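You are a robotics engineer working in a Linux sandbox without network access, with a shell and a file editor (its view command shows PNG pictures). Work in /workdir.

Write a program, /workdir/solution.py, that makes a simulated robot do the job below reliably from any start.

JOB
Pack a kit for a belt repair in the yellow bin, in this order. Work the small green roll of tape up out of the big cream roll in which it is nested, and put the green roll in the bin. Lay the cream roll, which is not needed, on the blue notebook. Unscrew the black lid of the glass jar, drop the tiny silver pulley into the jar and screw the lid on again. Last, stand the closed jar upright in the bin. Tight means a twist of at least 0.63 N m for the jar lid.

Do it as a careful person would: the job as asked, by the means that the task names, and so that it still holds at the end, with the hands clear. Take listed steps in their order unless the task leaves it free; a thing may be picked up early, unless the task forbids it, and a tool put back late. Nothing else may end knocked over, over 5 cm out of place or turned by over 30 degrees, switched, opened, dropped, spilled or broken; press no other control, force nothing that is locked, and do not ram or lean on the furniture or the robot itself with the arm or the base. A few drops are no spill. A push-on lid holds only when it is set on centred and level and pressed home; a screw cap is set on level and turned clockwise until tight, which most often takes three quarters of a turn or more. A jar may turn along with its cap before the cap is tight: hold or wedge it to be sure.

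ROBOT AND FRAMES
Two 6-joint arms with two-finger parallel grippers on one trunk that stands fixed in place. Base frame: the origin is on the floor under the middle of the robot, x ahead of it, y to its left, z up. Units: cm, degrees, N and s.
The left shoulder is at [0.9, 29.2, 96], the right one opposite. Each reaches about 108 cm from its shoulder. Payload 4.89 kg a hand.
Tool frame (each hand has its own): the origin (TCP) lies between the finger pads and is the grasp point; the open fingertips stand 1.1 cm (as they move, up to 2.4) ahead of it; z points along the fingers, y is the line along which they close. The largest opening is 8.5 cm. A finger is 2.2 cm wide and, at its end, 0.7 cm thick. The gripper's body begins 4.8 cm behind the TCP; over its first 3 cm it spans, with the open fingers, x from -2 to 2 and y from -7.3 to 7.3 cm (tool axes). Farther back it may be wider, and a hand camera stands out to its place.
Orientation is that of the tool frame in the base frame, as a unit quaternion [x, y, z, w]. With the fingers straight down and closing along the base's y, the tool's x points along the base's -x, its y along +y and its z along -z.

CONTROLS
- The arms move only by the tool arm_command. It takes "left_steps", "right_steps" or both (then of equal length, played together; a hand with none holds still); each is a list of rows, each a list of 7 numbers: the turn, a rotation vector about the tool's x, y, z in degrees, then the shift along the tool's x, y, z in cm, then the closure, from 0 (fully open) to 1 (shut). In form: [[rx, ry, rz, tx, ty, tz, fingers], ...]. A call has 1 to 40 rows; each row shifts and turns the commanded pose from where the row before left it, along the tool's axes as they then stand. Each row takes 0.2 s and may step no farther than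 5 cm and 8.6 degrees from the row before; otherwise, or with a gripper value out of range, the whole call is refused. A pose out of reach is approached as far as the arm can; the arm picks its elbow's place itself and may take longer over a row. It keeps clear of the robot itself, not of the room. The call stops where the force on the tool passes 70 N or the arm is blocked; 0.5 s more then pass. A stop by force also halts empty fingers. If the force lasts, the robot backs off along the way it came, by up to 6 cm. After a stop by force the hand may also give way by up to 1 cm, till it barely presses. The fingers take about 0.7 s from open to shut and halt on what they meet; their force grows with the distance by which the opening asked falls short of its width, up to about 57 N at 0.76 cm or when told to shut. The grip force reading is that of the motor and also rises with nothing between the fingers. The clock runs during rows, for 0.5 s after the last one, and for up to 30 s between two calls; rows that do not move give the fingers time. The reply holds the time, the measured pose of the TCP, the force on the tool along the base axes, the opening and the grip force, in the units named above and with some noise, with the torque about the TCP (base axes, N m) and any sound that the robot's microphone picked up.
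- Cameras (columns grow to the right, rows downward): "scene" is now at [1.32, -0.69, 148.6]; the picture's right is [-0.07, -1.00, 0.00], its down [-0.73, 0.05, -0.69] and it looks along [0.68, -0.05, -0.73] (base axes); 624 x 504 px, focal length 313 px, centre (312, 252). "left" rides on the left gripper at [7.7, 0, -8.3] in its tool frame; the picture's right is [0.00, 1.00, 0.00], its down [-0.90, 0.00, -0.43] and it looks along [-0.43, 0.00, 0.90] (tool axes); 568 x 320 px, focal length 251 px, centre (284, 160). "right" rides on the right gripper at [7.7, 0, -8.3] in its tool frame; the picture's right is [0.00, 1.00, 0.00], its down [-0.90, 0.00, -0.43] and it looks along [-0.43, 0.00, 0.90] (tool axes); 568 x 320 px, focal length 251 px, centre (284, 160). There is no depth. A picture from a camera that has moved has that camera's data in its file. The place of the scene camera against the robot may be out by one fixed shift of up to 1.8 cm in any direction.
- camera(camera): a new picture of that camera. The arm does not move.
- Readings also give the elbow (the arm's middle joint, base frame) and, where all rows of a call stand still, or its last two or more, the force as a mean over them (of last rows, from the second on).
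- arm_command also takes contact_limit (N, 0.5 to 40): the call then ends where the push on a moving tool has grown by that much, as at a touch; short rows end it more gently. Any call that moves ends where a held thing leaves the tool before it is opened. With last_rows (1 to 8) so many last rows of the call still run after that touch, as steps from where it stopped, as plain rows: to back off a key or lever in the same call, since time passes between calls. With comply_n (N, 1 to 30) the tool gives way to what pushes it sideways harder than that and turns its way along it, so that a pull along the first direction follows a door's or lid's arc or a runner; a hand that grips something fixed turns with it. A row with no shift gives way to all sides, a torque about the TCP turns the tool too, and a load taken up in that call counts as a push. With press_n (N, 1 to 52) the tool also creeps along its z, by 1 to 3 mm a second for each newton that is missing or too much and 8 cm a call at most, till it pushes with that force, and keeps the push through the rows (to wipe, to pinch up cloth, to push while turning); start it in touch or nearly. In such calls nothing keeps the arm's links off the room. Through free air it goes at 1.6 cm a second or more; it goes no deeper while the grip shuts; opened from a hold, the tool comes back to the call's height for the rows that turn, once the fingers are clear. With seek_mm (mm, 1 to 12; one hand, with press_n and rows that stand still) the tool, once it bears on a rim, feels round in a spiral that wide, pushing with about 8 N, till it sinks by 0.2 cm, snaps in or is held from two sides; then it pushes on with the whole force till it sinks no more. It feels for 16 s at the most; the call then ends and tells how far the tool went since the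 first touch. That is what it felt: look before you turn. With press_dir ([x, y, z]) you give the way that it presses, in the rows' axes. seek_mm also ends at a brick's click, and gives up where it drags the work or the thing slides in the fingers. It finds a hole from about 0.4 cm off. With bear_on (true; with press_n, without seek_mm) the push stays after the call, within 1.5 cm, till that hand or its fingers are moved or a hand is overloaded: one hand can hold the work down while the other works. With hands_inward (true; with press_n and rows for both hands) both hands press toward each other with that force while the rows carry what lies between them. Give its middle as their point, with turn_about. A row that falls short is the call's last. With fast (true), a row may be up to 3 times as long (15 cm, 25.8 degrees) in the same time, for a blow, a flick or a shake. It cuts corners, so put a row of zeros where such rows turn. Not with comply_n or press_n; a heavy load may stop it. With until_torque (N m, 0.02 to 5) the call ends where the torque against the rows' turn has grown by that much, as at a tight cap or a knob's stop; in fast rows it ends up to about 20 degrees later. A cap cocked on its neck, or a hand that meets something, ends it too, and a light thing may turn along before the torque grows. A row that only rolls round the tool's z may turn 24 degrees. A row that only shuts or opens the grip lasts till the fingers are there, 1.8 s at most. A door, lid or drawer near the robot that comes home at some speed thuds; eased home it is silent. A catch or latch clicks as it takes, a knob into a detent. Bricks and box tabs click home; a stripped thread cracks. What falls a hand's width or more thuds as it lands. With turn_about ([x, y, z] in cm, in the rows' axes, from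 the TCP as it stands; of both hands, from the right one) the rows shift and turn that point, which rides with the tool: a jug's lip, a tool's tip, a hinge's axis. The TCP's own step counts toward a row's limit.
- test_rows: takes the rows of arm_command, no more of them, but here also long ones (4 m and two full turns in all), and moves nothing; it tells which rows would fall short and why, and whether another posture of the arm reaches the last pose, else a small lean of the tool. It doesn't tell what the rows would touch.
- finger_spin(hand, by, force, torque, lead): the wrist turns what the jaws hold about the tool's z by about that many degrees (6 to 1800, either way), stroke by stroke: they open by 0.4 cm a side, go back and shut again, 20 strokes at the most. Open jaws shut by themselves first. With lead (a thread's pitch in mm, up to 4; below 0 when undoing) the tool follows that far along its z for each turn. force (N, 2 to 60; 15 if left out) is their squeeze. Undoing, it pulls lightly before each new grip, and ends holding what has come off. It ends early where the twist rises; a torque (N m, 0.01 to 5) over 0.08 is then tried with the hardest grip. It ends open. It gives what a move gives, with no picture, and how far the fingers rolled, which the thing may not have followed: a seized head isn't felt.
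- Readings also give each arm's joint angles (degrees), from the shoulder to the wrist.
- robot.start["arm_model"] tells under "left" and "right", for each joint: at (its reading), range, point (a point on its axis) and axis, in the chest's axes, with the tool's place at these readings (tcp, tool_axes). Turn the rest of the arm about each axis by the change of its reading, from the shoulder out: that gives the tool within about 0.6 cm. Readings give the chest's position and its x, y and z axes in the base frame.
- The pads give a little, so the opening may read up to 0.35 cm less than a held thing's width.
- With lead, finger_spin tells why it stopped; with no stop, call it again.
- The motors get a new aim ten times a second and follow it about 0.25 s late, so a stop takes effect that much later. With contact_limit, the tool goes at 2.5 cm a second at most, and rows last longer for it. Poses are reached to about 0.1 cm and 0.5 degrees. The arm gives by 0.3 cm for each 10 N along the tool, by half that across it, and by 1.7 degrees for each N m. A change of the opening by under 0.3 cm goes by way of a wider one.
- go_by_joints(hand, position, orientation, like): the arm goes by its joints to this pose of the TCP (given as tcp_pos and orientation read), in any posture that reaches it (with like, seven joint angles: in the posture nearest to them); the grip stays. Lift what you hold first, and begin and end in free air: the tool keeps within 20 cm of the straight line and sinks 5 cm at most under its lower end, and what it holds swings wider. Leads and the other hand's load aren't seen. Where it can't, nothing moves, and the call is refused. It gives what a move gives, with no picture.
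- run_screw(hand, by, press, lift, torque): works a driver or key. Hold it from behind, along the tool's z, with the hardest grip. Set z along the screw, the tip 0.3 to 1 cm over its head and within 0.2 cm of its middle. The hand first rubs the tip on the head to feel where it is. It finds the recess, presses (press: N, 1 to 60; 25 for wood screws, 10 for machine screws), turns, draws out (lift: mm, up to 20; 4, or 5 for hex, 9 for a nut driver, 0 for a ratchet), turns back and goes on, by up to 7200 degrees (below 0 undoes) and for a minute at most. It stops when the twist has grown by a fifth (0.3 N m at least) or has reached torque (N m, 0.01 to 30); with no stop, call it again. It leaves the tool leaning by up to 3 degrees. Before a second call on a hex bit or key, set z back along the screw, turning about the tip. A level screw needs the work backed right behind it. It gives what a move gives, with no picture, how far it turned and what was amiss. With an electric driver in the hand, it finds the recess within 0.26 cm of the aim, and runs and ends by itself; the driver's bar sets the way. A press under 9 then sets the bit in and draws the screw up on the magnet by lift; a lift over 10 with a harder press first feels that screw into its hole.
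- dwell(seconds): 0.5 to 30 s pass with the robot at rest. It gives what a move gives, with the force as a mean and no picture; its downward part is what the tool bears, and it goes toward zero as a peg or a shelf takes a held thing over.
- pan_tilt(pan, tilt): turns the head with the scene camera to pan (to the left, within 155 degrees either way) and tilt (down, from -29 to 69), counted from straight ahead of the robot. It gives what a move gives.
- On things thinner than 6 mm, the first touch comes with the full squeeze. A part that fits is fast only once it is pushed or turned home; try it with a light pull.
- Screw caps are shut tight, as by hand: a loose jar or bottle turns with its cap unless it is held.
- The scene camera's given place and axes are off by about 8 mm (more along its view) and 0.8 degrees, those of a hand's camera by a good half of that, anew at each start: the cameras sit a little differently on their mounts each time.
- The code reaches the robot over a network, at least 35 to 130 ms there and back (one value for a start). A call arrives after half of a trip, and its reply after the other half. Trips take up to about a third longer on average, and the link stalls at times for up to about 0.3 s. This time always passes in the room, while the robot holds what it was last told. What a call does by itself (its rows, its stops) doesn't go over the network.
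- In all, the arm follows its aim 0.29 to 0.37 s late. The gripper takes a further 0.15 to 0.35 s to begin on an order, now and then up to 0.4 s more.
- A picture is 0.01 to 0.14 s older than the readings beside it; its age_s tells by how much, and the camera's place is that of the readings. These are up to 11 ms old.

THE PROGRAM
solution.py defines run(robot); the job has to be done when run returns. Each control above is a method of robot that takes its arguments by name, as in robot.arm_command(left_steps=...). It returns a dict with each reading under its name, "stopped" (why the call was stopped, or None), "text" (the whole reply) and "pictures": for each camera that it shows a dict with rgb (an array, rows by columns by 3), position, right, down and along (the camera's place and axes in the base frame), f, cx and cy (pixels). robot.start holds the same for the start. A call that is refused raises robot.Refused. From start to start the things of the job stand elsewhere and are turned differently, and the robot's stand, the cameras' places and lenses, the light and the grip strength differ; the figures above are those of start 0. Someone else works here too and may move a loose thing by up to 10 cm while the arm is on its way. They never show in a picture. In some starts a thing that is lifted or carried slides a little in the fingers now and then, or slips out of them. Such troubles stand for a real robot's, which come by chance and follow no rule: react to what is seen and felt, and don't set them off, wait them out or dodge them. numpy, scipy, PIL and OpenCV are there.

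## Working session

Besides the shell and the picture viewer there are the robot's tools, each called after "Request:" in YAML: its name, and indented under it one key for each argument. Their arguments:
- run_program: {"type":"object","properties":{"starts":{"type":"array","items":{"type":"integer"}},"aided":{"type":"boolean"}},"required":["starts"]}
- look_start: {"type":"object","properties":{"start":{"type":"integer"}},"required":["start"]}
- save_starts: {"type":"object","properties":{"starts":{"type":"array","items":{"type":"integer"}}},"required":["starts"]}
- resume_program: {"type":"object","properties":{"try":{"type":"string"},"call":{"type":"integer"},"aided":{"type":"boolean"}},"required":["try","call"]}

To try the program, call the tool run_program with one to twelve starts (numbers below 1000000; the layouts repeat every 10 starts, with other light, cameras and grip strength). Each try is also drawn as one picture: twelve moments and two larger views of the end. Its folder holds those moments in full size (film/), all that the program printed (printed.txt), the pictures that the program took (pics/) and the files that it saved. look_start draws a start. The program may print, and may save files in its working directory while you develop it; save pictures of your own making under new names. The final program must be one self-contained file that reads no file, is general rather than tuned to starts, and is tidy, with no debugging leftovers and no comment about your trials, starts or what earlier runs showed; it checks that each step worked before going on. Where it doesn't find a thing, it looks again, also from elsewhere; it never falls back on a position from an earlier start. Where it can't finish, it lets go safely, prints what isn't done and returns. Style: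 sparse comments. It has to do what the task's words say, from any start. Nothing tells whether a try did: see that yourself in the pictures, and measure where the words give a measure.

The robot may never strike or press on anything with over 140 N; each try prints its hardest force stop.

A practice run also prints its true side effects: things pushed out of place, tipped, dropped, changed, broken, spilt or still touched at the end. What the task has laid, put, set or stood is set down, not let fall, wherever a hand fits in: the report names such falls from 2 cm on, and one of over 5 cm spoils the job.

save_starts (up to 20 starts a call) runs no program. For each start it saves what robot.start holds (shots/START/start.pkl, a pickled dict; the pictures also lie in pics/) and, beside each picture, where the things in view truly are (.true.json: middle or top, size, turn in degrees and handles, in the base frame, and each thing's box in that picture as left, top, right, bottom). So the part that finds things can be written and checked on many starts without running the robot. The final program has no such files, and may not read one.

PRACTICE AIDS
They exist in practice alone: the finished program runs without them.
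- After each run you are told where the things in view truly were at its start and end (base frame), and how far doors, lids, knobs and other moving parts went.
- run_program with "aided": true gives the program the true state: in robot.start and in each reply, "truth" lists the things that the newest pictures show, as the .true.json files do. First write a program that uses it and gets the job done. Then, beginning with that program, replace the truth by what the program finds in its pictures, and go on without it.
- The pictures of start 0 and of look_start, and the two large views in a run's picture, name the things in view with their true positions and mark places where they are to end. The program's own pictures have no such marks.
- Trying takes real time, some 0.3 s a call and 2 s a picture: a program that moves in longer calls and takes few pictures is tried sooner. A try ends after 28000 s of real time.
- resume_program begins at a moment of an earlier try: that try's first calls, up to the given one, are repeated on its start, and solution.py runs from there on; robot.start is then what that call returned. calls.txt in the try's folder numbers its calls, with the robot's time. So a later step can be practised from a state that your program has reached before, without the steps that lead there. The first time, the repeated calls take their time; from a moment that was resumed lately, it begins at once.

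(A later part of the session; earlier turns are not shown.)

View /workdir/v/m.png

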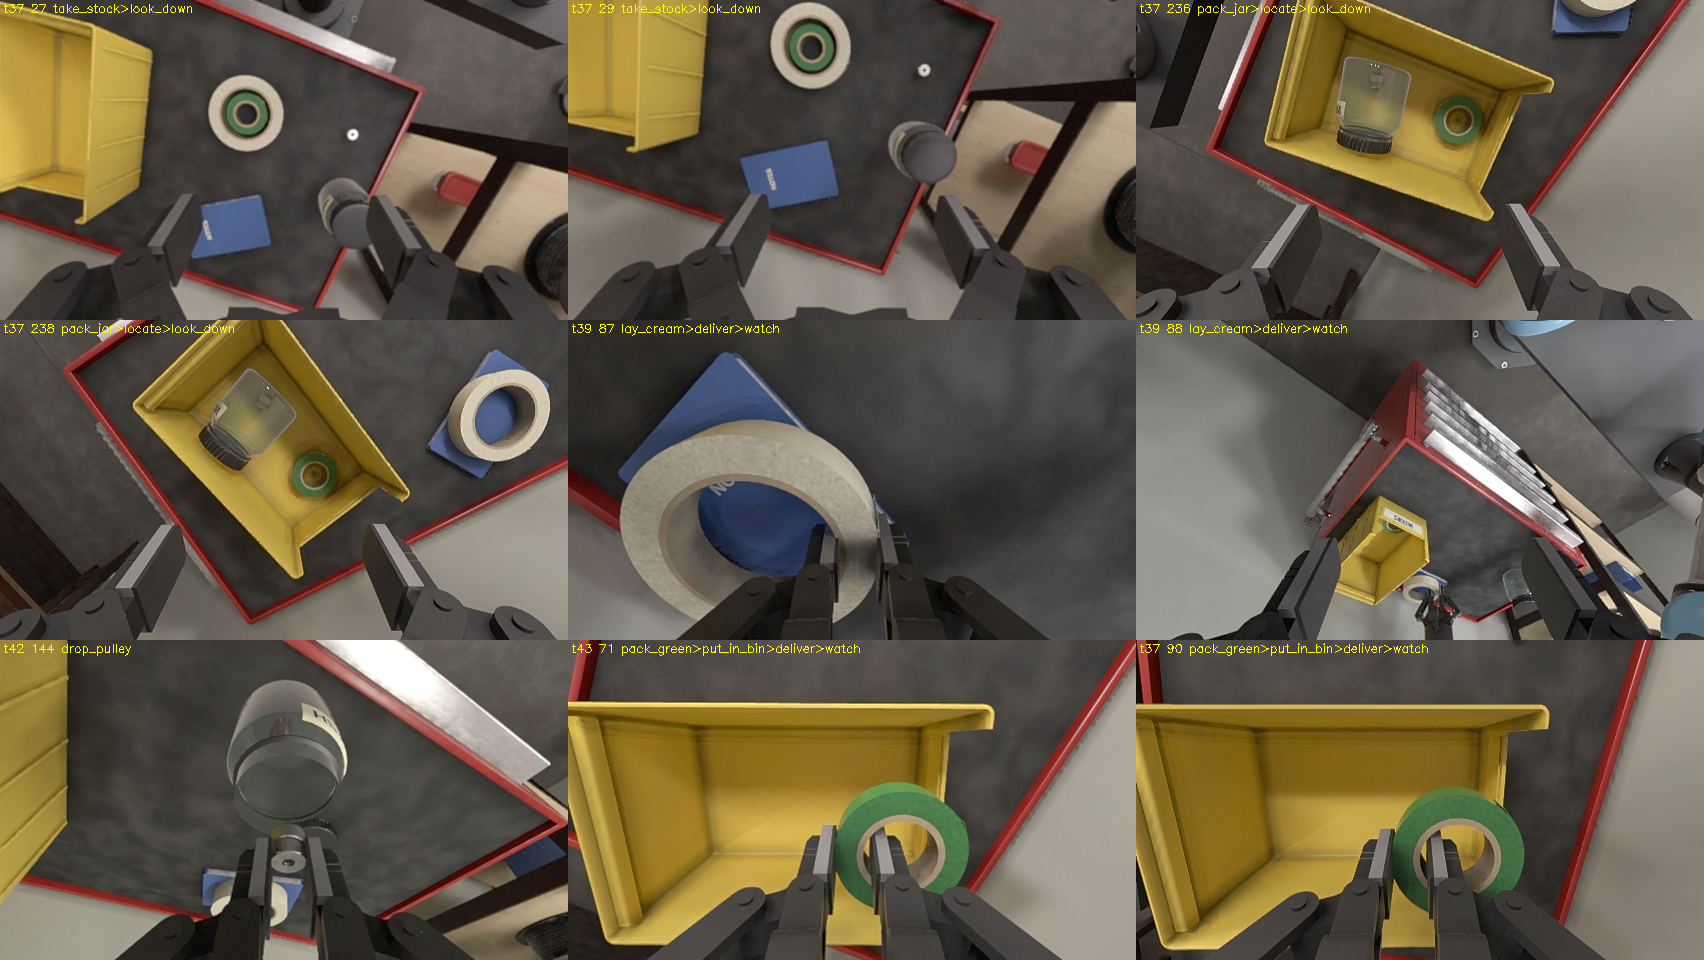

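```bash
cd /workdir; ls; ls dev; cat dev/p1.py
```

```text
dev
pics
runs
shots
solution.py
start0
v
base0.py
base1.py
build.sh
dbg.py
e1.py
e2.py
e3.py
e4.py
e5.py
e6.py
e7.py
ed.py
kin.py
lg.sh
mont.py
mounts.pkl
mv.py
p1.py
p1_old.py
p2.py
p2_old.py
p3.py
p4.py
sh.py
t1.py
t10.py
t11.py
t12.py
t13.py
t14.py
t15.py
t16.py
t17.py
t18.py
t2.py
t3.py
t4.py
t5.py
t6.py
t7.py
t8.py
t9.py
util.py
"""Packs a belt repair kit: green roll into the bin, cream roll onto the notebook,
pulley into the jar, closed jar into the bin. Units: cm, degrees, N, N m."""
import copy
import itertools
from collections import namedtuple

import cv2
import numpy as np
from scipy.ndimage import binary_fill_holes, gaussian_filter
from scipy.optimize import least_squares
from scipy.spatial.transform import Rotation

MAT = 96.0
TOP_SIZE = np.array([46.0, 68.0])
RADIUS = {"green": 3.1, "cream": 5.6, "jar": 4.0, "lid": 3.4, "pulley": 0.8}
HEIGHT = {"green": 1.9, "cream": 2.5, "jar": 10.1, "lid": 1.5, "pulley": 1.6, "bin": 12.5, "notebook": 1.2}
GREEN_CORE, CREAM_CORE, SHOULDER_H, MOUTH_H = 1.93, 4.1, 6.85, 9.8
BIN_HALF, BIN_LIP, BIN_FLOOR = np.array([11.75, 7.5]), 6.5, 0.4
BOOK_HALF = np.array([7.25, 5.0])

OPEN, WRIST = 8.53, 24.2
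CAMERA_AT = np.array([7.71, 0.0, -8.27])
CAMERA_AXES = np.array([[0, 1, 0], [-0.9026, 0, -0.4306], [-0.4306, 0, 0.9026]]).T
UP = np.array([0.0, 0.0, 1.0])
CLEAR = 113.0
HOLD_Z, HOLD_LEAN, SIDEWAYS_JOINTS = 102.0, 86.0, (45, 10, 0, 110, 35, -105, 0)
LID_SEAT, TIGHT = MAT + 8.9, 0.9

Pose = namedtuple("Pose", "place yaw lean")
Grip = namedtuple("Grip", "thing opening squeeze widths aside height leans")
GRIPS = {
    "core": Grip("green", 0.0, 1.8, (0.3, 2.0), 0.0, 2.9, (0, -8, 8)),
    "green": Grip("green", 3.3, 0.0, (1.1, 2.3), 2.0, 2.55, (12,)),
    "cream": Grip("cream", 4.0, 0.0, (1.4, 2.6), 4.65, 2.65, (0, -10, 10)),
    "pulley": Grip("pulley", 3.5, 0.0, (0.7, 2.2), 0.0, 2.6, (0, -8, 8, -16, 16)),
    "lid": Grip("lid", OPEN, 0.0, (6.3, 7.1), 0.0, 1.9, (0,)),
    "jar": Grip("jar", OPEN, 0.0, (5.4, 7.1), 0.0, 10.4, (0,)),
}


class Trouble(Exception):
    pass


def point(xy, z):
    return np.array([xy[0], xy[1], z], float)


def heading(angle):
    a = np.radians(angle)
    return np.stack([np.cos(a), np.sin(a), 0 * a], -1)


def bearing(v):
    return np.degrees(np.arctan2(v[..., 1], v[..., 0]))


def wrap(angle):
    return (angle + 180) % 360 - 180


def distance(a, b):
    return np.hypot(a[..., 0] - b[..., 0], a[..., 1] - b[..., 1])


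def turn(vector):
    return Rotation.from_rotvec(vector, degrees=True).as_matrix()


def rotation_vector(matrix):
    return Rotation.from_matrix(matrix).as_rotvec(degrees=True)


def attitude(yaw, lean=0.0):
    """Fingers down, the camera looking toward yaw; lean swings the fingers to the camera's side."""
    return turn([0, 0, yaw]) @ np.diag([-1.0, 1.0, -1.0]) @ turn([0, lean, 0])


def lifted(pose, height):
    return pose._replace(place=pose.place + UP * height)


def tip_ahead(opening):
    return 2.4 - 1.3 * (opening / OPEN) ** 3


def circle(centre, radius, angles=np.arange(0.0, 360, 15)):
    return centre + np.asarray(radius)[..., None] * heading(angles)


def cylinder(foot, radius, height):
    return np.vstack([circle(foot, radius), circle(foot + UP * height, radius)])


def lattice(xs, ys, zs):
    return np.array(list(itertools.product(xs, ys, zs)), float)


def around(place, reach):
    return np.array([place[:2] - reach, place[:2] + reach])


def grid(area, step, z):
    xs, ys = (np.arange(area[0][i], area[1][i], step) for i in (0, 1))
    return np.stack(np.meshgrid(xs, ys, [z], indexing="ij"), -1)[:, :, 0]


def inside(points, area):
    return ((points[..., :2] >= area[0]) & (points[..., :2] <= area[1])).all(-1)
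```

```bash
cd /workdir; cat dev/p2.py
```

```text
def ramp(values, low, high):
    return np.clip((values - low) / (high - low), 0, 1).astype(np.float32)


def balanced(rgb):
    """Takes out the colour cast that the dull pixels show."""
    pixels = rgb[::4, ::4].reshape(-1, 3)
    dull = pixels[(np.ptp(pixels, axis=1) < 0.3 * pixels.max(1)) & (pixels.max(1) < 250)]
    return rgb / np.median(dull / dull.mean(1, keepdims=True), 0) if len(dull) > 200 else rgb


class View:
    """One picture with its camera, its colour features and the pixels that nothing known hides."""

    def __init__(self, picture, mount=np.zeros(6), opening=None):
        self.given = (np.array(picture["position"], float),
                      np.array([picture[k] for k in ("right", "down", "along")], float).T)
        self.f, self.middle = picture["f"], np.array([picture["cx"], picture["cy"]]) - 0.5
        self.remount(mount)
        r, g, b = cv2.split(balanced(cv2.GaussianBlur(picture["rgb"].astype(np.float32), (0, 0), 0.6)))
        self.grey = (r + g + b) / 3
        self.red = ramp((r - np.maximum(g, b)) / (r + 25), 0.3, 0.45) * ramp((r - g) / (g - b + 25).clip(1), 1, 1.5)
        self.yellow = ramp((np.minimum(g, 1.1 * r) - b) / (g + 25), 0.3, 0.5) * ramp(r / (g + 1), 0.75, 0.9)
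        self.green = ramp((g - np.maximum(r, b)) / (g + 25), 0.08, 0.22)
        self.blue = ramp((b - np.maximum(r, g)) / (b + 25), 0.15, 0.27)
        self.plain = 1 - np.maximum.reduce([self.red, self.yellow, self.green, self.blue])
        self.pale = self.plain * ramp(self.grey, 85, 135)
        self.shiny = self.plain * ramp(self.grey / (np.percentile(self.grey, 25) + 10), 1.3, 2.4)
        self.seen = np.ones(self.grey.shape, np.float32)
        if opening is not None:
            self.hide_fingers(opening)

    def remount(self, mount):
        origin, axes = self.given
        self.origin, self.axes = origin + axes @ mount[:3], axes @ turn(mount[3:])

    def paint(self, image, corners, value):
        """Fills the outline of a convex body."""
        ahead = corners[(corners - self.origin) @ self.axes[:, 2] > 0.5]
        if len(ahead) > 2:
            pixels = (self.project(ahead).clip(-4000, 4000) * 8).round().astype(np.int32)
            cv2.fillConvexPoly(image, cv2.convexHull(pixels), value, shift=3)

    def hide_fingers(self, opening):
        tool = self.given[1] @ CAMERA_AXES.T
        tcp = self.given[0] - tool @ CAMERA_AT
        half, tip = opening / 2, tip_ahead(opening) + 0.2
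        pad = lattice((-1.3, 1.3), (half - 0.25, half + 1.3), (tip, tip - 4))
        links = np.array([(x, y, z) for x in (-1.5, 1.5) for y, z in
                          ((half - 0.3, tip - 4), (half + 2.8, tip - 4.5), (7.4, -6.5), (min(half, 2.5), -6.5))])
        for side, part in itertools.product((-1, 1), (pad, links)):
            self.paint(self.seen, tcp + (part * [1, side, 1]) @ tool.T, 0)

    def without(self, bodies):
        view = copy.copy(self)
        hidden = np.zeros_like(self.seen)
        for corners in bodies:
            view.paint(hidden, corners, 1)
        view.seen = self.seen * (1 - cv2.dilate(hidden, np.ones((3, 3))))
        return view

    def project(self, points):
        local = (points - self.origin) @ self.axes
        return self.middle + self.f * local[..., :2] / np.maximum(local[..., 2:], 0.1)

    def on_plane(self, pixels, z):
        rays = (pixels - self.middle) / self.f @ self.axes[:, :2].T + self.axes[:, 2]
        return self.origin + rays * (z - self.origin[2]) / np.minimum(rays[..., 2:], -1e-3)

    def sample(self, points, *images):
        uv = self.project(points).clip(-99, 9999).astype(np.float32)
        return [cv2.remap(image, uv[..., 0], uv[..., 1], cv2.INTER_LINEAR) for image in images]

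    def scale(self, place):
        return self.f / np.linalg.norm(place - self.origin)


def correlate(image, kernel):
    return cv2.filter2D(image.astype(np.float32), -1, kernel.astype(np.float32), borderType=cv2.BORDER_CONSTANT)


def offsets(reach, step):
    n = int(reach / step) + 1
    x, y = np.mgrid[-n:n + 1, -n:n + 1] * step
    return x + 1j * y


def plan_view(views, feature, points):
    """A feature on a level grid, averaged over the views, and where it is seen."""
    total = weight = 0
    for view in views:
        seen, values = view.sample(points, view.seen, getattr(view, feature))
        total, weight = total + seen * values, weight + seen
    return total / np.maximum(weight, 1), weight.clip(0, 1)


def template_mean(plan, template, coverage):
    share = correlate(plan[1], template / template.sum())
    mean = correlate(plan[0], template / template.sum()) / np.maximum(share, 1e-3)
    return np.where(share > coverage, mean, np.nan)


def peak(score, points, area, least):
    score = np.where(inside(points, area), np.nan_to_num(score, nan=-1.0), -1)
    index = np.unravel_index(score.argmax(), score.shape)
    return points[index].copy() if score[index] > least else None


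def find_worktop(views):
    """Opposite corners of the red rim round the mat."""
    step, room = 0.3, np.array([[10, -90], [120, 90]])
    points = grid(room, step, MAT + 1.2)
    red, spot = plan_view(views, "red", points), offsets(TOP_SIZE[1] / 2 + 2, step)
    sides = [half + sign * v for half, v in zip(TOP_SIZE / 2, (spot.real, spot.imag)) for sign in (-1, 1)]
    depth = np.minimum.reduce(sides)
    score = -3 * template_mean(red, (depth > 2.1) & (depth < 6), 0.5)
    score += template_mean(plan_view(views, "yellow", points), depth > 0, 0.5).clip(0, 0.1) * 3
    for side in sides:
        rim = template_mean(red, (side == depth) & (np.abs(depth - 0.4) < 1), 0.15)
        score += np.sqrt(np.nan_to_num(rim).clip(0)) / 4
    middle = peak(score, points, room, 0.45)
    return None if middle is None else around(middle, TOP_SIZE / 2)


def find_ring(views, area, feature, z, inner, outer, least=0.4, step=0.15):
    """Centre of a level ring or disc that stands out in this feature."""
    points = grid(area + [[-outer - 2], [outer + 2]], step, z)
    plan, radius = plan_view(views, feature, points), np.abs(offsets(outer + 2, step))
    beside = (radius < inner - 0.2) | ((radius > outer + 0.7) & (radius < outer + 1.8))
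    score = template_mean(plan, (radius >= inner) & (radius < outer), 0.6) - template_mean(plan, beside, 0.4)
    return peak(score, points, area, least)


def find_pulley(views, area, ground):
    return find_ring(views, area, "shiny", ground + 0.9, 0, RADIUS["pulley"], least=0.55, step=0.1)


def find_outline(views, area, z, radius, smooth=True, least=0.4, step=0.12):
    """Centre of a level circle along which the pictures have edges, however faint."""
    points = grid(area + [[-radius - 1], [radius + 1]], step, z)
    spot = offsets(radius + 0.5, step)
    band = np.exp(-0.5 * ((np.abs(spot) - radius) / step) ** 2)
    band /= band.sum()
    kernel = band * np.exp(-2j * np.angle(spot))
    edges = rough = weight = 0
    for view in views:
        clear = cv2.erode(view.seen, np.ones((5, 5)), borderValue=0)
        level = cv2.GaussianBlur(np.log(view.grey + 20), (0, 0), 0.7)
        seen, level, plain = view.sample(points, clear, level, view.plain)
        along_x, along_y = np.gradient(level, step)
        slope, seen = along_x + 1j * along_y, seen > 0.99
        power = np.abs(slope) ** 2
        edges += seen * slope ** 2 / (power + 0.15 ** 2)
        rough += seen * (3 * power / (power + 0.6 ** 2) + 2 * (1 - plain))
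        weight += seen
    score = correlate(edges.real, kernel.real) - correlate(edges.imag, kernel.imag)
    if smooth:
        face = np.abs(spot) < radius - 0.4
        score -= correlate(rough, face / face.sum())
    return peak(score / np.maximum(correlate(weight, band), 0.7), points, area, least)


def rim_edges(view, centre, radius, reach, share, angles=np.arange(0.0, 360, 3)):
    """Pixels and strengths of the edges met on spokes across a level circle, and the spokes in view."""
    pitch = 0.25 / view.scale(centre)
    radii = radius + np.arange(-reach - 4 * pitch, reach + 4 * pitch, pitch)
    seen, grey = view.sample(circle(centre, radii[None, :], angles[:, None]), view.seen, view.grey)
    slope = np.abs(gaussian_filter(np.sqrt(grey), (1.5, 2.5), order=(0, 1), mode=("wrap", "nearest")))
    before, here, after = slope[:, :-2], slope[:, 1:-1], slope[:, 2:]
    clear = gaussian_filter(seen.min(1, keepdims=True), 1.5, mode="wrap") > 0.99
    tops = clear & (here > before) & (here >= after) & (here > share * slope.max(1, keepdims=True))
    spoke, index = np.nonzero(tops)
    shift = (before - after)[tops] / (2 * (before - 2 * here + after)[tops])
    return view.project(circle(centre, radii[index + 1] + shift * pitch, angles[spoke])), here[tops], clear.sum()


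def refine_circle(views, centre, radius, reach=0.55, least=0.5):
    """The exact centre of a level circle that lies within reach of the guess."""
    edges = [rim_edges(view, centre, radius, reach + 0.15, 0.1) for view in views]
    rim = np.vstack([view.on_plane(pixels, centre[2]) for view, (pixels, _, _) in zip(views, edges)])
    weights = ramp(np.concatenate([edge[1] for edge in edges]), 0.012, 0.035)
    area = around(centre, reach)
    points = grid(area, 0.025, centre[2])
    off = distance(points[:, :, None], rim) - radius
    score = np.max([np.exp(-0.5 * ((off - bias) / 0.05) ** 2) @ weights for bias in (-0.08, -0.04, 0, 0.04)], 0)
    return peak(score / max(sum(edge[2] for edge in edges), 70), points, area, least)


def fit_mount(views, centres):
    """The camera's true seat on the hand: the one for which all views agree on the cream roll's edge."""
    rims = [rim_edges(view, centre, RADIUS["cream"], 0.6, 0.9)[0] for view, centre in zip(views, centres)]
    if min(map(len, rims)) < 40:
        return None

    def misfit(p):
        parts = [p[:6], [3 * (p[8] - RADIUS["cream"]), 0.3 * p[9]]]
        for view, pixels in zip(views, rims):
            view.remount(p[:6])
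            off = distance(view.on_plane(pixels, centres[0][2]), p[6:8]) - p[8]
            parts.append(off * view.scale(centres[0]) - p[9])
        return np.concatenate(parts)

    guess = least_squares(misfit, np.r_[np.zeros(6), centres[0][:2], RADIUS["cream"], 0]).x
    fit = least_squares(misfit, guess, loss="soft_l1", f_scale=0.3)
    return fit.x[:6] if np.abs(fit.fun[8:]).mean() < 0.3 else None


def bin_faces():
    (a, b), top = BIN_HALF, HEIGHT["bin"]
    feet = lattice((0.3 - a, a - 0.3), (0.3 - b, b - 0.3), (0,))
    tops = lattice((-a, a), (-b, b), (top,))
    lip = lattice((-a,), (-b, b), (BIN_LIP,))
    return [np.vstack([feet, lip])] + [np.vstack([feet[k], tops[k]]) for k in ([0, 2], [1, 3], [2, 3])]


def notebook_faces():
    (a, b) = BOOK_HALF
    return [lattice((-a, a), (-b, b), (0.9, HEIGHT["notebook"]))]


def find_solid(views, area, feature, faces, guess=None):
    """Place and direction on the mat at which a model's outline covers the pixels of its colour."""
    points = grid(area, 0.5, MAT + 1)
    density = correlate(plan_view(views, feature, points)[0], np.abs(offsets(5, 0.5)) < 5)
    if density.max() < 10:
        return None
    middle = points[density > 0.7 * density.max()].mean(0)
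    areas = [view.seen / view.scale(middle) ** 2 for view in views]
    gains = [(2 * binary_fill_holes(getattr(view, feature) > 0.5) - 1) * a for view, a in zip(views, areas)]

    def overlap(p, weights=gains):
        total = 0
        for view, weight in zip(views, weights):
            mask = np.zeros(weight.shape, np.uint8)
            for face in faces:
                view.paint(mask, point(p, MAT) + face @ turn([0, 0, p[2]]).T, 1)
            total += weight[mask > 0].sum()
        return total

    def climb(p, sizes):
        score = overlap(p)
        for size in sizes:
            before = None
            while score != before:
                before = score
                for move in np.vstack([np.eye(3), -np.eye(3)]) @ turn([0, 0, -p[2]]) * size * [1, 1, 5]:
                    if (tried := overlap(p + move)) > score + 0.2 * size:
                        p, score = p + move, tried
        return score, p

    def best(starts, sizes):
        return max((climb(p, sizes) for p in starts), key=lambda fit: fit[0])

    fine = (0.7, 0.25, 0.1)
    rough = best(sorted((point(middle, angle) for angle in range(0, 360, 30)), key=overlap)[-4:], (2, 0.7))[1]
    score, fit = best([rough, rough + [0, 0, 180]], fine)
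    if guess is not None and (kept := climb(guess, fine))[0] > 0.97 * score:
        score, fit = kept
    return (point(fit, MAT), wrap(fit[2])) if score > max(0.5 * overlap(fit, areas), 8) else None
```

```bash
cd /workdir; cat dev/p3.py
```

```text
class Block:
    """An upright box with rounded corners that stands on the mat."""

    def __init__(self, centre, top, half=(0, 0), angle=0.0, radius=0.0):
        self.centre, self.top, self.half, self.radius = point(centre, MAT), top, np.array(half), radius
        self.axes = turn([0, 0, angle])

    def gap(self, points):
        beyond = np.abs((points - self.centre) @ self.axes[:, :2]) - self.half
        return np.linalg.norm(beyond.clip(0), axis=-1) + beyond.max(-1).clip(max=0) - self.radius

    def corners(self, margin):
        feet = self.centre + lattice(*np.outer(self.half, (-1, 1)), (0,)) @ self.axes.T
        return np.vstack([cylinder(foot, self.radius + margin, self.top - MAT + margin) for foot in feet])


def boxes(centre, angle, rows):
    """Blocks from rows of (along, across, half length, half width, top) in a turned frame."""
    return [Block(centre + turn([0, 0, angle]) @ [u, v, 0], top, (a, b), angle) for u, v, a, b, top in rows]


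def clearance(points, blocks):
    return np.min([np.maximum(block.gap(points), points[..., 2] - block.top).min(-1) for block in blocks], 0)


def hand_points(opening):
    """Points on the outside of fingers, links, body and camera, in the tool frame."""
    half, tip, span = opening / 2, tip_ahead(opening), 6.4 + 0.9 * opening / OPEN
    profile = np.array([(1.1, half, tip), (1.1, half + 0.7, tip), (1.1, half + 1.15, tip - 0.6),
                        (1.1, half + 1.15, tip - 3), (1.5, half + 2.8, tip - 4.5), (2, span, -5.5), (2, span, -7.8)])
    profile = np.vstack([profile, (profile[3:-1] + profile[4:]) / 2])
    parts = [profile * [x, y, 1] for x in (-1, 0, 1) for y in (-1, 1)]
    parts += [circle(UP * z, radius, np.arange(0.0, 360, 30)) for z, radius in ((-7.8, 3.8), (-11, 3.8), (-19, 5))]
    return np.vstack(parts + [lattice((6.8, 7.9, 9, 10), (-1.4, 0, 1.4), (-8.55,))])


class Link:
    def __init__(self, robot):
        self.robot, self.readings = robot, robot.start

    def call(self, name, **arguments):
        """Runs a control and tells why it was stopped, if it was."""
        try:
            self.readings = getattr(self.robot, name)(**arguments)
        except self.robot.Refused as refusal:
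            raise Trouble(f"{name} was refused: {refusal}") from refusal
        return self.readings["stopped"]

    def picture(self, camera):
        return self.robot.camera(camera=camera)["pictures"][camera]


class Arm:
    def __init__(self, link, side):
        self.link, self.side, self.sign = link, side, 1 if side == "left" else -1
        self.base = np.add(link.readings["arm_model"][side]["point"][0], link.readings["chest position"])
        self.upright_joints = self.read("joint angles")
        self.mount, self.closure, self.loose = np.zeros(6), 0.0, OPEN
        self.load, self.foot_at, self.held_lean, self.parked = None, None, 0.0, False

    def read(self, name):
        return np.array(self.link.readings[f"{self.side}_{name}"], float)

    @property
    def place(self):
        return self.read("tcp_pos")

    @property
    def axes(self):
        return Rotation.from_quat(self.read("orientation")).as_matrix()

    @property
    def opening(self):
        return float(self.read("opening"))

    @property
    def foot(self):
        """The middle of the held thing's underside."""
        return self.place + self.axes @ self.foot_at

    @property
    def pose(self):
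        """The yaw is counted on through half turns, as the last joint has it."""
        axes, joints = self.axes, self.read("joint angles")
        wound = self.sign * (joints[6] - joints[0])
        lean = np.degrees(np.arctan2(axes[2, 0], -axes[2, 2]))
        return Pose(self.place, wound + wrap(bearing(axes[:, 1]) - 90 - wound), lean)

    def posture(self, places, axes):
        """Wrist point, direction of the arm's plane and distance from shoulder to forearm's end."""
        wrist = places - WRIST * axes[:, 2]
        azimuth = bearing(wrist - self.base) + self.sign * np.degrees(
            np.arcsin(13.3 / np.maximum(distance(wrist, self.base), 14)))
        outward = np.cross(axes[:, 2], heading(azimuth + 90))
        end = wrist - 10 * outward / np.linalg.norm(outward, axis=-1, keepdims=True) - self.base
        return wrist, azimuth, np.hypot((end * heading(azimuth)).sum(-1), end[..., 2])

    def route(self, goal, step):
        """Poses from here to the goal, with gentle ends; the wrist keeps to a straight line."""
        start = self.pose
        swing = wrap(goal.yaw - start.yaw) if start.lean > 45 else goal.yaw - start.yaw
        first, last = attitude(start.yaw, start.lean), attitude(goal.yaw, goal.lean)
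        rest = rotation_vector(first.T @ self.axes)
        angle = np.hypot(swing, goal.lean - start.lean) + np.linalg.norm(rest)
        sweep = WRIST * np.radians(abs(swing)) * np.sin(np.radians(max(abs(start.lean), abs(goal.lean))))
        count = max((np.linalg.norm(goal.place - start.place) + 2 * sweep) / step, angle / 8)
        weights = np.array([0.4] + [1] * int(count) + [0.6, 0.3, 0.12, 0.05])
        poses = []
        for u in weights.cumsum() / weights.sum():
            yaw, lean = start.yaw + swing * u, start.lean + (goal.lean - start.lean) * u
            bow = attitude(yaw, lean)[:, 2] - (1 - u) * first[:, 2] - u * last[:, 2]
            place = start.place + (goal.place - start.place) * u + WRIST * bow * [1, 1, 0]
            poses.append((Pose(place, yaw, lean), attitude(yaw, lean) @ turn(rest * (1 - u))))
        return poses

    def play(self, rows, **options):
        for k in range(0, len(rows), 40):
            steps = [[*map(float, row), self.closure] for row in rows[k:k + 40]]
            stopped = self.link.call("arm_command", **{f"{self.side}_steps": steps}, **options)
            if stopped:
                return stopped
        return None

    def try_move(self, goal, step=4.0, **options):
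        rows, place, axes = [], self.place, self.axes
        for pose, turned in self.route(goal, step):
            rows.append([*rotation_vector(axes.T @ turned), *(axes.T @ (pose.place - place))])
            place, axes = pose.place, turned
        return self.play(rows, **options)

    def move(self, goal, step=4.0, **options):
        stopped = self.try_move(goal, step, **options)
        self.check_load()
        if stopped or np.linalg.norm(self.place - goal.place) > 1.5:
            raise Trouble(f"the {self.side} hand was stopped: {stopped}")

    def rise(self, z, step=4.0):
        if z > self.place[2] + 0.3:
            self.move(self.pose._replace(place=point(self.place, z)), step)

    def settle(self, goal):
        for _ in range(3):
            if distance(self.place, goal.place) > 0.08:
                self.move(goal._replace(place=goal.place + 0.3 * (self.place - goal.place)), 1.0)

    def feel_to(self, goal, limit=6):
        self.move(goal, 1.0, contact_limit=limit)

    def touch_down(self, goal):
        """Lowers what is held till it bears; tells how far above the goal that was."""
        if self.place[2] > goal.place[2] + 1.3:
            stopped = self.try_move(lifted(goal, 1.0), 1.0, contact_limit=5)
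        else:
            stopped = None
        stopped = stopped or self.try_move(lifted(goal, -0.9), 0.12, contact_limit=4)
        self.check_load()
        if not stopped:
            raise Trouble(f"nothing bears the {GRIPS[self.load].thing}")
        return self.place[2] - goal.place[2]

    def fingers(self, opening):
        self.closure = float(np.clip(1 - opening / OPEN, 0, 1))
        self.play([[0] * 6])

    def holds(self, kind):
        least, most = GRIPS[kind].widths
        return least < self.opening < most

    def check_load(self):
        if self.load and not self.holds(self.load):
            raise Trouble(f"the {GRIPS[self.load].thing} left the fingers")

    def let_go(self):
        self.load = None
        self.fingers(self.loose)

    def load_points(self):
        """The held thing's outside in the tool frame."""
        if not self.load:
            return np.zeros((0, 3))
        name = GRIPS[self.load].thing
        return self.foot_at + cylinder(np.zeros(3), RADIUS[name], HEIGHT[name]) @ self.axes

    def swing(self, goal, like):
        """Changes the arm's posture on the way to the goal."""
        orientation = Rotation.from_matrix(attitude(goal.yaw, goal.lean)).as_quat()
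        stopped = self.link.call("go_by_joints", hand=self.side, position=goal.place.tolist(),
                                 orientation=orientation.tolist(), like=list(map(float, like)))
        if stopped:
            raise Trouble(f"the {self.side} arm was stopped: {stopped}")
```

```bash
cd /workdir; sed -n 1,330p dev/p4.py
```

```text
class Workplace:
    """What is known of the worktop and the things on it, and plans that keep clear of them."""

    def __init__(self, top):
        self.top = top
        self.at, self.angle = {}, {}
        self.lid_on, self.holder = True, None

    def outline(self, name, margin=0.0):
        foot, half = self.at[name], {"bin": BIN_HALF, "notebook": BOOK_HALF}.get(name, (0, 0))
        return Block(foot, foot[2] + HEIGHT[name], half, self.angle.get(name, 0), RADIUS.get(name, 0) + margin)

    def lies_on(self, name, place):
        return name in self.at and self.outline(name).gap(place) < 0

    def ground(self, place):
        if self.lies_on("bin", place):
            return MAT + BIN_FLOOR
        return MAT + HEIGHT["notebook"] * self.lies_on("notebook", place)

    def holder_blocks(self):
        if self.holder is None:
            return []
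        return boxes(self.holder.place, self.holder.yaw + 180, [
            (-3.3, 5.8, 4.6, 1.5, 104.3), (-3.3, -5.8, 4.6, 1.5, 104.3), (-19, 0, 11.2, 4.6, 113), (-32, -11, 15, 18, 135)])

    def blocks(self, *skip):
        (a, b), rim, (deep, wide) = BIN_HALF, MAT + HEIGHT["bin"], TOP_SIZE / 2
        blocks = [self.outline(name) for name in self.at if name not in ("bin", *skip)] + self.holder_blocks()
        wall = [(deep + 12, 0, 9.5, 99, 300)]
        edges = [row for s in (-1, 1) for row in ((s * deep, 0, 1, wide, MAT + 1.5), (0, s * wide, deep, 1, MAT + 1.5))]
        blocks += boxes(point(self.top.mean(0), MAT), 0, wall if "rim" in skip else wall + edges)
        if "bin" in self.at:
            blocks += boxes(self.at["bin"], self.angle["bin"], [
                (a - 0.65, 0, 0.65, b, rim), (0.35 - a, 0, 0.35, b, MAT + BIN_LIP)] + [
                row for s in (-1, 1) for row in ((0, s * (b - 0.3), a, 0.3, rim), (0.35 - a, s * (b - 0.7), 0.35, 0.7, rim))])
        return blocks

    def find(self, name, views, near=None):
        """The middle of a thing's underside, searched all over the mat or close to a place; else None."""
        if name in ("bin", "notebook"):
            hidden = [self.outline("cream").corners(0.3)] if name == "notebook" and "cream" in self.at else []
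            model = ("yellow", bin_faces()) if name == "bin" else ("blue", notebook_faces())
            guess = point(self.at[name], self.angle[name]) if name in self.at else None
            fit = find_solid([view.without(hidden) for view in views], self.top, *model, guess)
            if fit:
                self.angle[name] = fit[1]
            return fit and fit[0]
        if near is not None:
            return self.find_round(name, views, around(near, 1.5), near[2], True)
        area = self.top + [[RADIUS[name] + 1], [-RADIUS[name] - 1]]
        foot = self.find_round(name, views, area, MAT, False)
        if foot is None and name == "jar" and "bin" in self.at:
            foot = self.find_round(name, views, around(self.at["bin"], 9), MAT + BIN_FLOOR, False)
        if foot is not None and self.ground(foot) != foot[2]:
            foot = self.find_round(name, views, around(foot, 2), self.ground(foot), False)
        return foot

    def find_round(self, name, views, area, ground, close):
        z = ground + HEIGHT[name]
        if name == "green":
            centre = find_ring(views, area, "green", z, GREEN_CORE, RADIUS[name], step=0.05 if close else 0.15)
        elif name == "cream":
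            centre = find_ring(views, area, "pale", z, CREAM_CORE, RADIUS[name])
        elif name == "pulley":
            centre = find_pulley(self.apart(name, views), area, ground)
        else:
            shut = name == "lid" or self.lid_on
            z, radius = (z, RADIUS["lid"]) if shut else (ground + SHOULDER_H, RADIUS["jar"])
            if close:
                centre = point(area.mean(0), z)
            else:
                centre = find_outline(views if shut else self.apart(name, views), area, z, radius, smooth=shut)
            if centre is not None:
                centre = refine_circle(views, centre, radius, least=0.4 + 0.1 * close + 0.15 * (not shut))
        return None if centre is None else point(centre, ground)

    def apart(self, name, views):
        """The views with all other things blanked out."""
        others = [self.outline(other) for other in self.at if other not in (name, "pulley")] + self.holder_blocks()[:3]
        return [view.without(block.corners(0.5) for block in others) for view in views]

    def note(self, name, views, near=None):
        foot = self.find(name, views, near)
        if foot is not None:
            self.at[name] = foot
        return foot is not None

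    def plan(self, ways, spots, body, blocks, merit=0.0, yaws=range(0, 360, 10)):
        """The best arm, pose and offset that bring a point of the tool onto one of the spots.
        Each way is an arm, that point's offset and a lean."""
        best, spots = (-np.inf, None), np.atleast_2d(spots)
        for yaw, (arm, offset, lean) in itertools.product(yaws, ways):
            axes = attitude(yaw, lean)
            places = spots - axes @ offset
            room = clearance(places[:, None] + body @ axes.T, blocks)
            wrist, azimuth, _ = arm.posture(places, axes)
            stretch = arm.posture(np.maximum(places, [-999, -999, CLEAR]), axes)[2]
            twist = wrap(yaw - azimuth)
            score = (room.clip(max=2) + merit - 0.15 * (stretch - 74).clip(0) - 0.002 * np.abs(twist)
                     - 0.04 * abs(lean) - 0.04 * (-arm.sign * wrist[:, 1]).clip(0) - 0.6 * arm.parked)
            allowed = (room > 0.35) & (stretch < 80.5) & (np.abs(twist) < 160)
            allowed &= inside(wrist, self.top + [[-12, 2.5], [-4, -2.5]])
            k = np.where(allowed, score, -np.inf).argmax()
            if allowed[k] and score[k] > best[0]:
                best = score[k], (arm, Pose(places[k], azimuth[k] + twist[k], lean), offset)
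        return best[1]

    def plan_grip(self, arms, kind, goal=None):
        """With a goal, only such grips count as can also put the thing down there."""
        grip, ways = GRIPS[kind], []
        body, blocks = hand_points(grip.opening), self.blocks(grip.thing, *["cream"] * (kind == "core"))
        for arm, lean, aside in itertools.product(arms, grip.leans, {-grip.aside, grip.aside}):
            slant = np.sin(np.radians(lean))
            way = arm, attitude(0, lean).T @ [-1.7 * slant, aside, -grip.height - 1.1 * abs(slant)], lean
            if goal is None or self.plan([way], goal, body, blocks):
                ways.append(way)
        return self.plan(ways, self.at[grip.thing], body, blocks)

    def plan_load(self, arm, spots, merit=0.0, skip=(), yaws=range(0, 360, 10)):
        grip = GRIPS[arm.load]
        body = np.vstack([hand_points(max(grip.opening, arm.opening)), arm.load_points()])
        plan = self.plan([(arm, arm.foot_at, arm.held_lean)], spots, body, self.blocks(grip.thing, *skip), merit, yaws)
        if plan is None:
            raise Trouble(f"no way to put down the {grip.thing}")
        return plan[1]

    def free_spots(self, name, near):
        spots = grid(self.top + [[RADIUS[name] + 2.5], [-RADIUS[name] - 2.5]], 1.5, MAT).reshape(-1, 3)
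        blocks = [self.outline(other) for other in self.at if other != name] + self.holder_blocks()
        room = np.min([block.gap(spots) for block in blocks], 0) - RADIUS[name]
        open_air = np.min([block.gap(spots) for block in blocks if block.top > MAT + 5], 0, initial=11)
        merit = np.where(room > 0.8, room.clip(max=3) + 0.3 * open_air - 0.12 * distance(spots, near), -99)
        best = np.argsort(-merit)[:40]
        return spots[best], merit[best]

    def plan_hold(self, right):
        """Where the jar should stand, and from which direction the right hand should take hold of it."""
        jar, (front, side) = self.at["jar"], self.top[0]
        spots = grid(np.array([[front + 6.5, side + 20], [front + 16, self.top[1][1] - 6]]), 1.5, MAT).reshape(-1, 3)
        spots = np.vstack([jar, spots])
        blocks = self.blocks("jar", "rim")
        shift = distance(spots, jar)
        merit = -0.03 * shift - (shift > 0) * (1 if self.lid_on else 9) - 0.3 * (right.posture(spots + UP * 18, attitude(0))[2] - 76).clip(0)
        standing = np.min([self.outline(name).gap(spots) for name in self.at if name != "jar"], 0) - RADIUS["jar"]
        merit += np.where(shift > 0, np.where(standing > 1.5, standing.clip(max=5), -99), standing.clip(max=5)) / 2
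        best = -50, None
        for direction in (20, 30, 40, 50, 60):
            axes, places = attitude(direction - 180, HOLD_LEAN), spots + UP * (HOLD_Z - MAT)
            wrist, azimuth, _ = right.posture(places, axes)
            body = np.vstack([hand_points(OPEN) - UP * back for back in (0, 3.5, 7)])
            room = clearance(places[:, None] + body @ axes.T, blocks)
            forearm = (wrist + UP * 10)[:, None] + heading(azimuth - 90)[:, None] * np.arange(0, 21, 4)[:, None]
            room = np.minimum(room, clearance(forearm, blocks) - 6)
            score = merit + room.clip(max=2.5) - 0.02 * abs(direction - 35) - 0.15 * (24 - wrist[:, 0]).clip(0)
            if "pulley" in self.at:
                u, v, _ = ((self.at["pulley"] - spots) @ turn([0, 0, direction])).T
                score -= 1.5 * (((u < 7) & (np.abs(v) < 10.5)) | ((u < -8) & (v < 12)))
            score = np.where((room > 0.6) & (wrist[:, 0] < front - 4), score, -99)
            if score.max() > best[0]:
                best = score.max(), (spots[score.argmax()], direction)
        return best[1]


class Job:
    def __init__(self, robot):
        self.link = Link(robot)
        self.arms = self.left, self.right = Arm(self.link, "left"), Arm(self.link, "right")
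        self.work, self.views, self.failures = None, [], 0
        self.sideways = self.holding = False

    # Looking

    def look(self, arm, past_load=True):
        view = View(self.link.picture(arm.side), arm.mount, arm.opening)
        loaded = [other for other in self.arms if other.load and past_load]
        bodies = [other.place + other.load_points() @ other.axes.T for other in loaded]
        bodies += [other.place + hand_points(other.opening) @ other.axes.T for other in loaded if other is not arm]
        self.views = [view.without(bodies)]
        return self.views

    def look_down(self, arms, target, height=36, leans=(12, 22), yaws=range(0, 360, 30)):
        spots = grid(around(target, 18), 3, MAT + height).reshape(-1, 3)
        ways = [(arm, CAMERA_AT, lean) for arm in arms for lean in leans]
        plan = self.work.plan(ways, spots, hand_points(OPEN)[::4], self.work.blocks(), -0.25 * distance(spots, target), yaws)
        if plan is None:
            raise Trouble("no place to look from")
        self.travel(*plan[:2])
        return self.look(plan[0])

    def free_arms(self):
        return [self.left] if self.sideways else list(self.arms)

    def middle(self):
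        """A place that both hands reach."""
        return point(self.work.top.mean(0) - [10, 0], MAT)

    def nearest_arm(self, name):
        return min(self.arms, key=lambda arm: distance(arm.base, self.work.at[name]))

    def locate(self, name, arms=None):
        """Finds a thing from above, where it was last seen or else anywhere, and notes what lies round it."""
        work, middle = self.work, self.work.top.mean(0)
        targets = [work.at[name]] * 2 if name in work.at else []
        targets += [point(middle + [x, y], MAT) for x, y in ((-8, 18), (10, 18), (10, 0), (-8, 0), (-8, -18), (10, -18))]
        for k, target in enumerate(targets):
            yaws = range(0, 360, 30) if k != 1 else (90, 120, 240, 270)
            views = self.look_down(arms if arms and k < 2 else self.free_arms(), target, yaws=yaws)
            self.glance(views, name)
            if work.note(name, views):
                if distance(target, work.at[name]) < 6 or work.note(name, self.look_down(self.free_arms(), work.at[name])):
                    return work.at[name]
        raise Trouble(f"the {name} is not in sight")

    def glance(self, views, *skip):
        """Renews the places of large things that have clearly moved and that these views show whole."""
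        work = self.work
        for name in ("bin", "notebook", "cream", "jar"):
            if name in work.at and name not in skip and not (name == "jar" and self.holding):
                place, angles = work.at[name], dict(work.angle)
                if work.note(name, views):
                    corners = work.outline(name).corners(0)[None]
                    shown = max(view.sample(corners, view.seen)[0].mean() for view in views)
                    if shown < 0.75 or not 1.5 < distance(place, work.at[name]) < 13:
                        work.at[name], work.angle = place, angles

    def watch(self, name, arm):
        """Looks at a target past what the arm carries, with both cameras; tells how far it has moved."""
        other = self.left if arm is self.right else self.right
        self.park(other, self.work.at[name])
        before = self.work.at[name]
        if not self.work.note(name, self.look(arm) + self.look(other)):
            raise Trouble(f"the {name} is not in sight")
        return distance(before, self.work.at[name])

    def survey(self):
        pictures = self.link.readings["pictures"]
        views = [View(pictures["scene"])] + [View(pictures[arm.side], opening=arm.opening) for arm in self.arms]
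        for pan, tilt in ((0, 40), (20, 45), (-20, 45), (0, 55), (None, None)):
            top = find_worktop(views)
            if top is not None:
                break
            if pan is None:
                raise Trouble("the worktop is not in sight")
            self.link.call("pan_tilt", pan=pan, tilt=tilt)
            views = [View(self.link.picture("scene"))] + self.look(self.left) + self.look(self.right)
        self.work = Workplace(top)
        self.work.note("cream", views)

    def calibrate(self, arm):
        """Sees the cream roll from five sides to learn how the hand's camera really sits."""
        work = self.work
        cream = work.at["cream"] if "cream" in work.at else self.locate("cream")
        azimuth = bearing(cream - arm.base)
        views, centres = [], []
        for twist, lean, height in ((-70, 12, 28), (-135, 25, 38), (-135, 8, 28), (70, 25, 29), (135, 12, 38)):
            views += self.look_down([arm], cream, height, [lean], [azimuth + twist])
            if not work.note("cream", views[-1:]):
                del work.at["cream"]
                raise Trouble("the cream roll is not where it was")
            centres.append(work.at["cream"] + UP * HEIGHT["cream"])
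        mount = fit_mount(views, centres)
        if mount is None:
            raise Trouble(f"the {arm.side} camera's views disagree")
        arm.mount = mount

    def take_stock(self):
        work, middle, views = self.work, self.work.top.mean(0), []
        for arm, x in ((self.left, -12), (self.left, 6), (self.right, -10), (self.right, 6)):
            views += self.look_down([arm], point(middle + [x, 14 * arm.sign], MAT), 40, yaws=(-20, 0, 20))
        top = find_worktop(views)
        work.top = work.top if top is None else top
        for name in ("bin", "notebook", "cream", "green", "jar", "pulley"):
            if not work.note(name, views):
                self.locate(name)

    # Moving

    def gate(self, pose):
        """The same pose, moved in front of the worktop, clear of what stands beside it."""
        wrist = pose.place - WRIST * attitude(pose.yaw, pose.lean)[:, 2]
        lane = np.clip(wrist[1], self.work.top[0][1] + 3, self.work.top[1][1] - 3)
        return pose._replace(place=pose.place + [0, lane - wrist[1], 0])

    def parking(self, arm, target=None):
        wrist = arm.base + [22, -5 * arm.sign, 64]
        yaw = bearing((point(self.work.top.mean(0), MAT) if target is None else target) - wrist)
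        return Pose(wrist + WRIST * attitude(yaw, -10)[:, 2], yaw, -10)

    def park(self, arm, target=None):
        if arm.parked and target is None:
            return
        goal = self.parking(arm, target)
        if not arm.parked:
            arm.rise(self.headroom())
            arm.move(self.gate(goal))
        arm.move(goal)
        arm.parked = True

    def headroom(self):
        return CLEAR + 4 * self.sideways

    def travel(self, arm, goal):
        """Moves an empty hand over everything to a pose at least as high."""
        for other in self.free_arms():
            if other is not arm:
                self.park(other)
        if arm.parked:
            arm.parked = False
            arm.move(self.gate(arm.pose))
        arm.rise(self.headroom())
        arm.move(goal._replace(place=point(goal.place, max(goal.place[2], self.headroom()))))

    def carry(self, arm, goal, target=None, least=1.2):
        """Brings the load over the goal, no higher than it has to be; a target gets a wide berth."""
        blocks = self.work.blocks(GRIPS[arm.load].thing) + ([self.work.outline(target, 10)] if target else [])
        body = np.vstack([hand_points(arm.opening), arm.load_points()])
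        route, heights = arm.route(goal._replace(place=point(goal.place, arm.place[2])), 1.5), []
        for pose, axes in route:
            points = point(pose.place, 0) + body @ axes.T
            tops = [np.where(block.gap(points) < 1.5, block.top, MAT) for block in blocks if block.top < 120]
            heights.append((np.max(tops, 0) + least - points[:, 2]).max())
        heights = np.maximum(heights, goal.place[2] + least)
        split = max(np.argmax(heights > heights.max() - 3) - 1, 0)
        for first, last in ((0, split), (split, len(route))) if split > 5 else ((0, len(route)),):
            arm.rise(heights[first:last].max(), 2.5)
            end = route[last - 1][0]
            arm.move(end._replace(place=point(end.place, max(arm.place[2], heights[first:last].max()))), 2.5)

    def plan_grip(self, kind, arms, goal=None):
```

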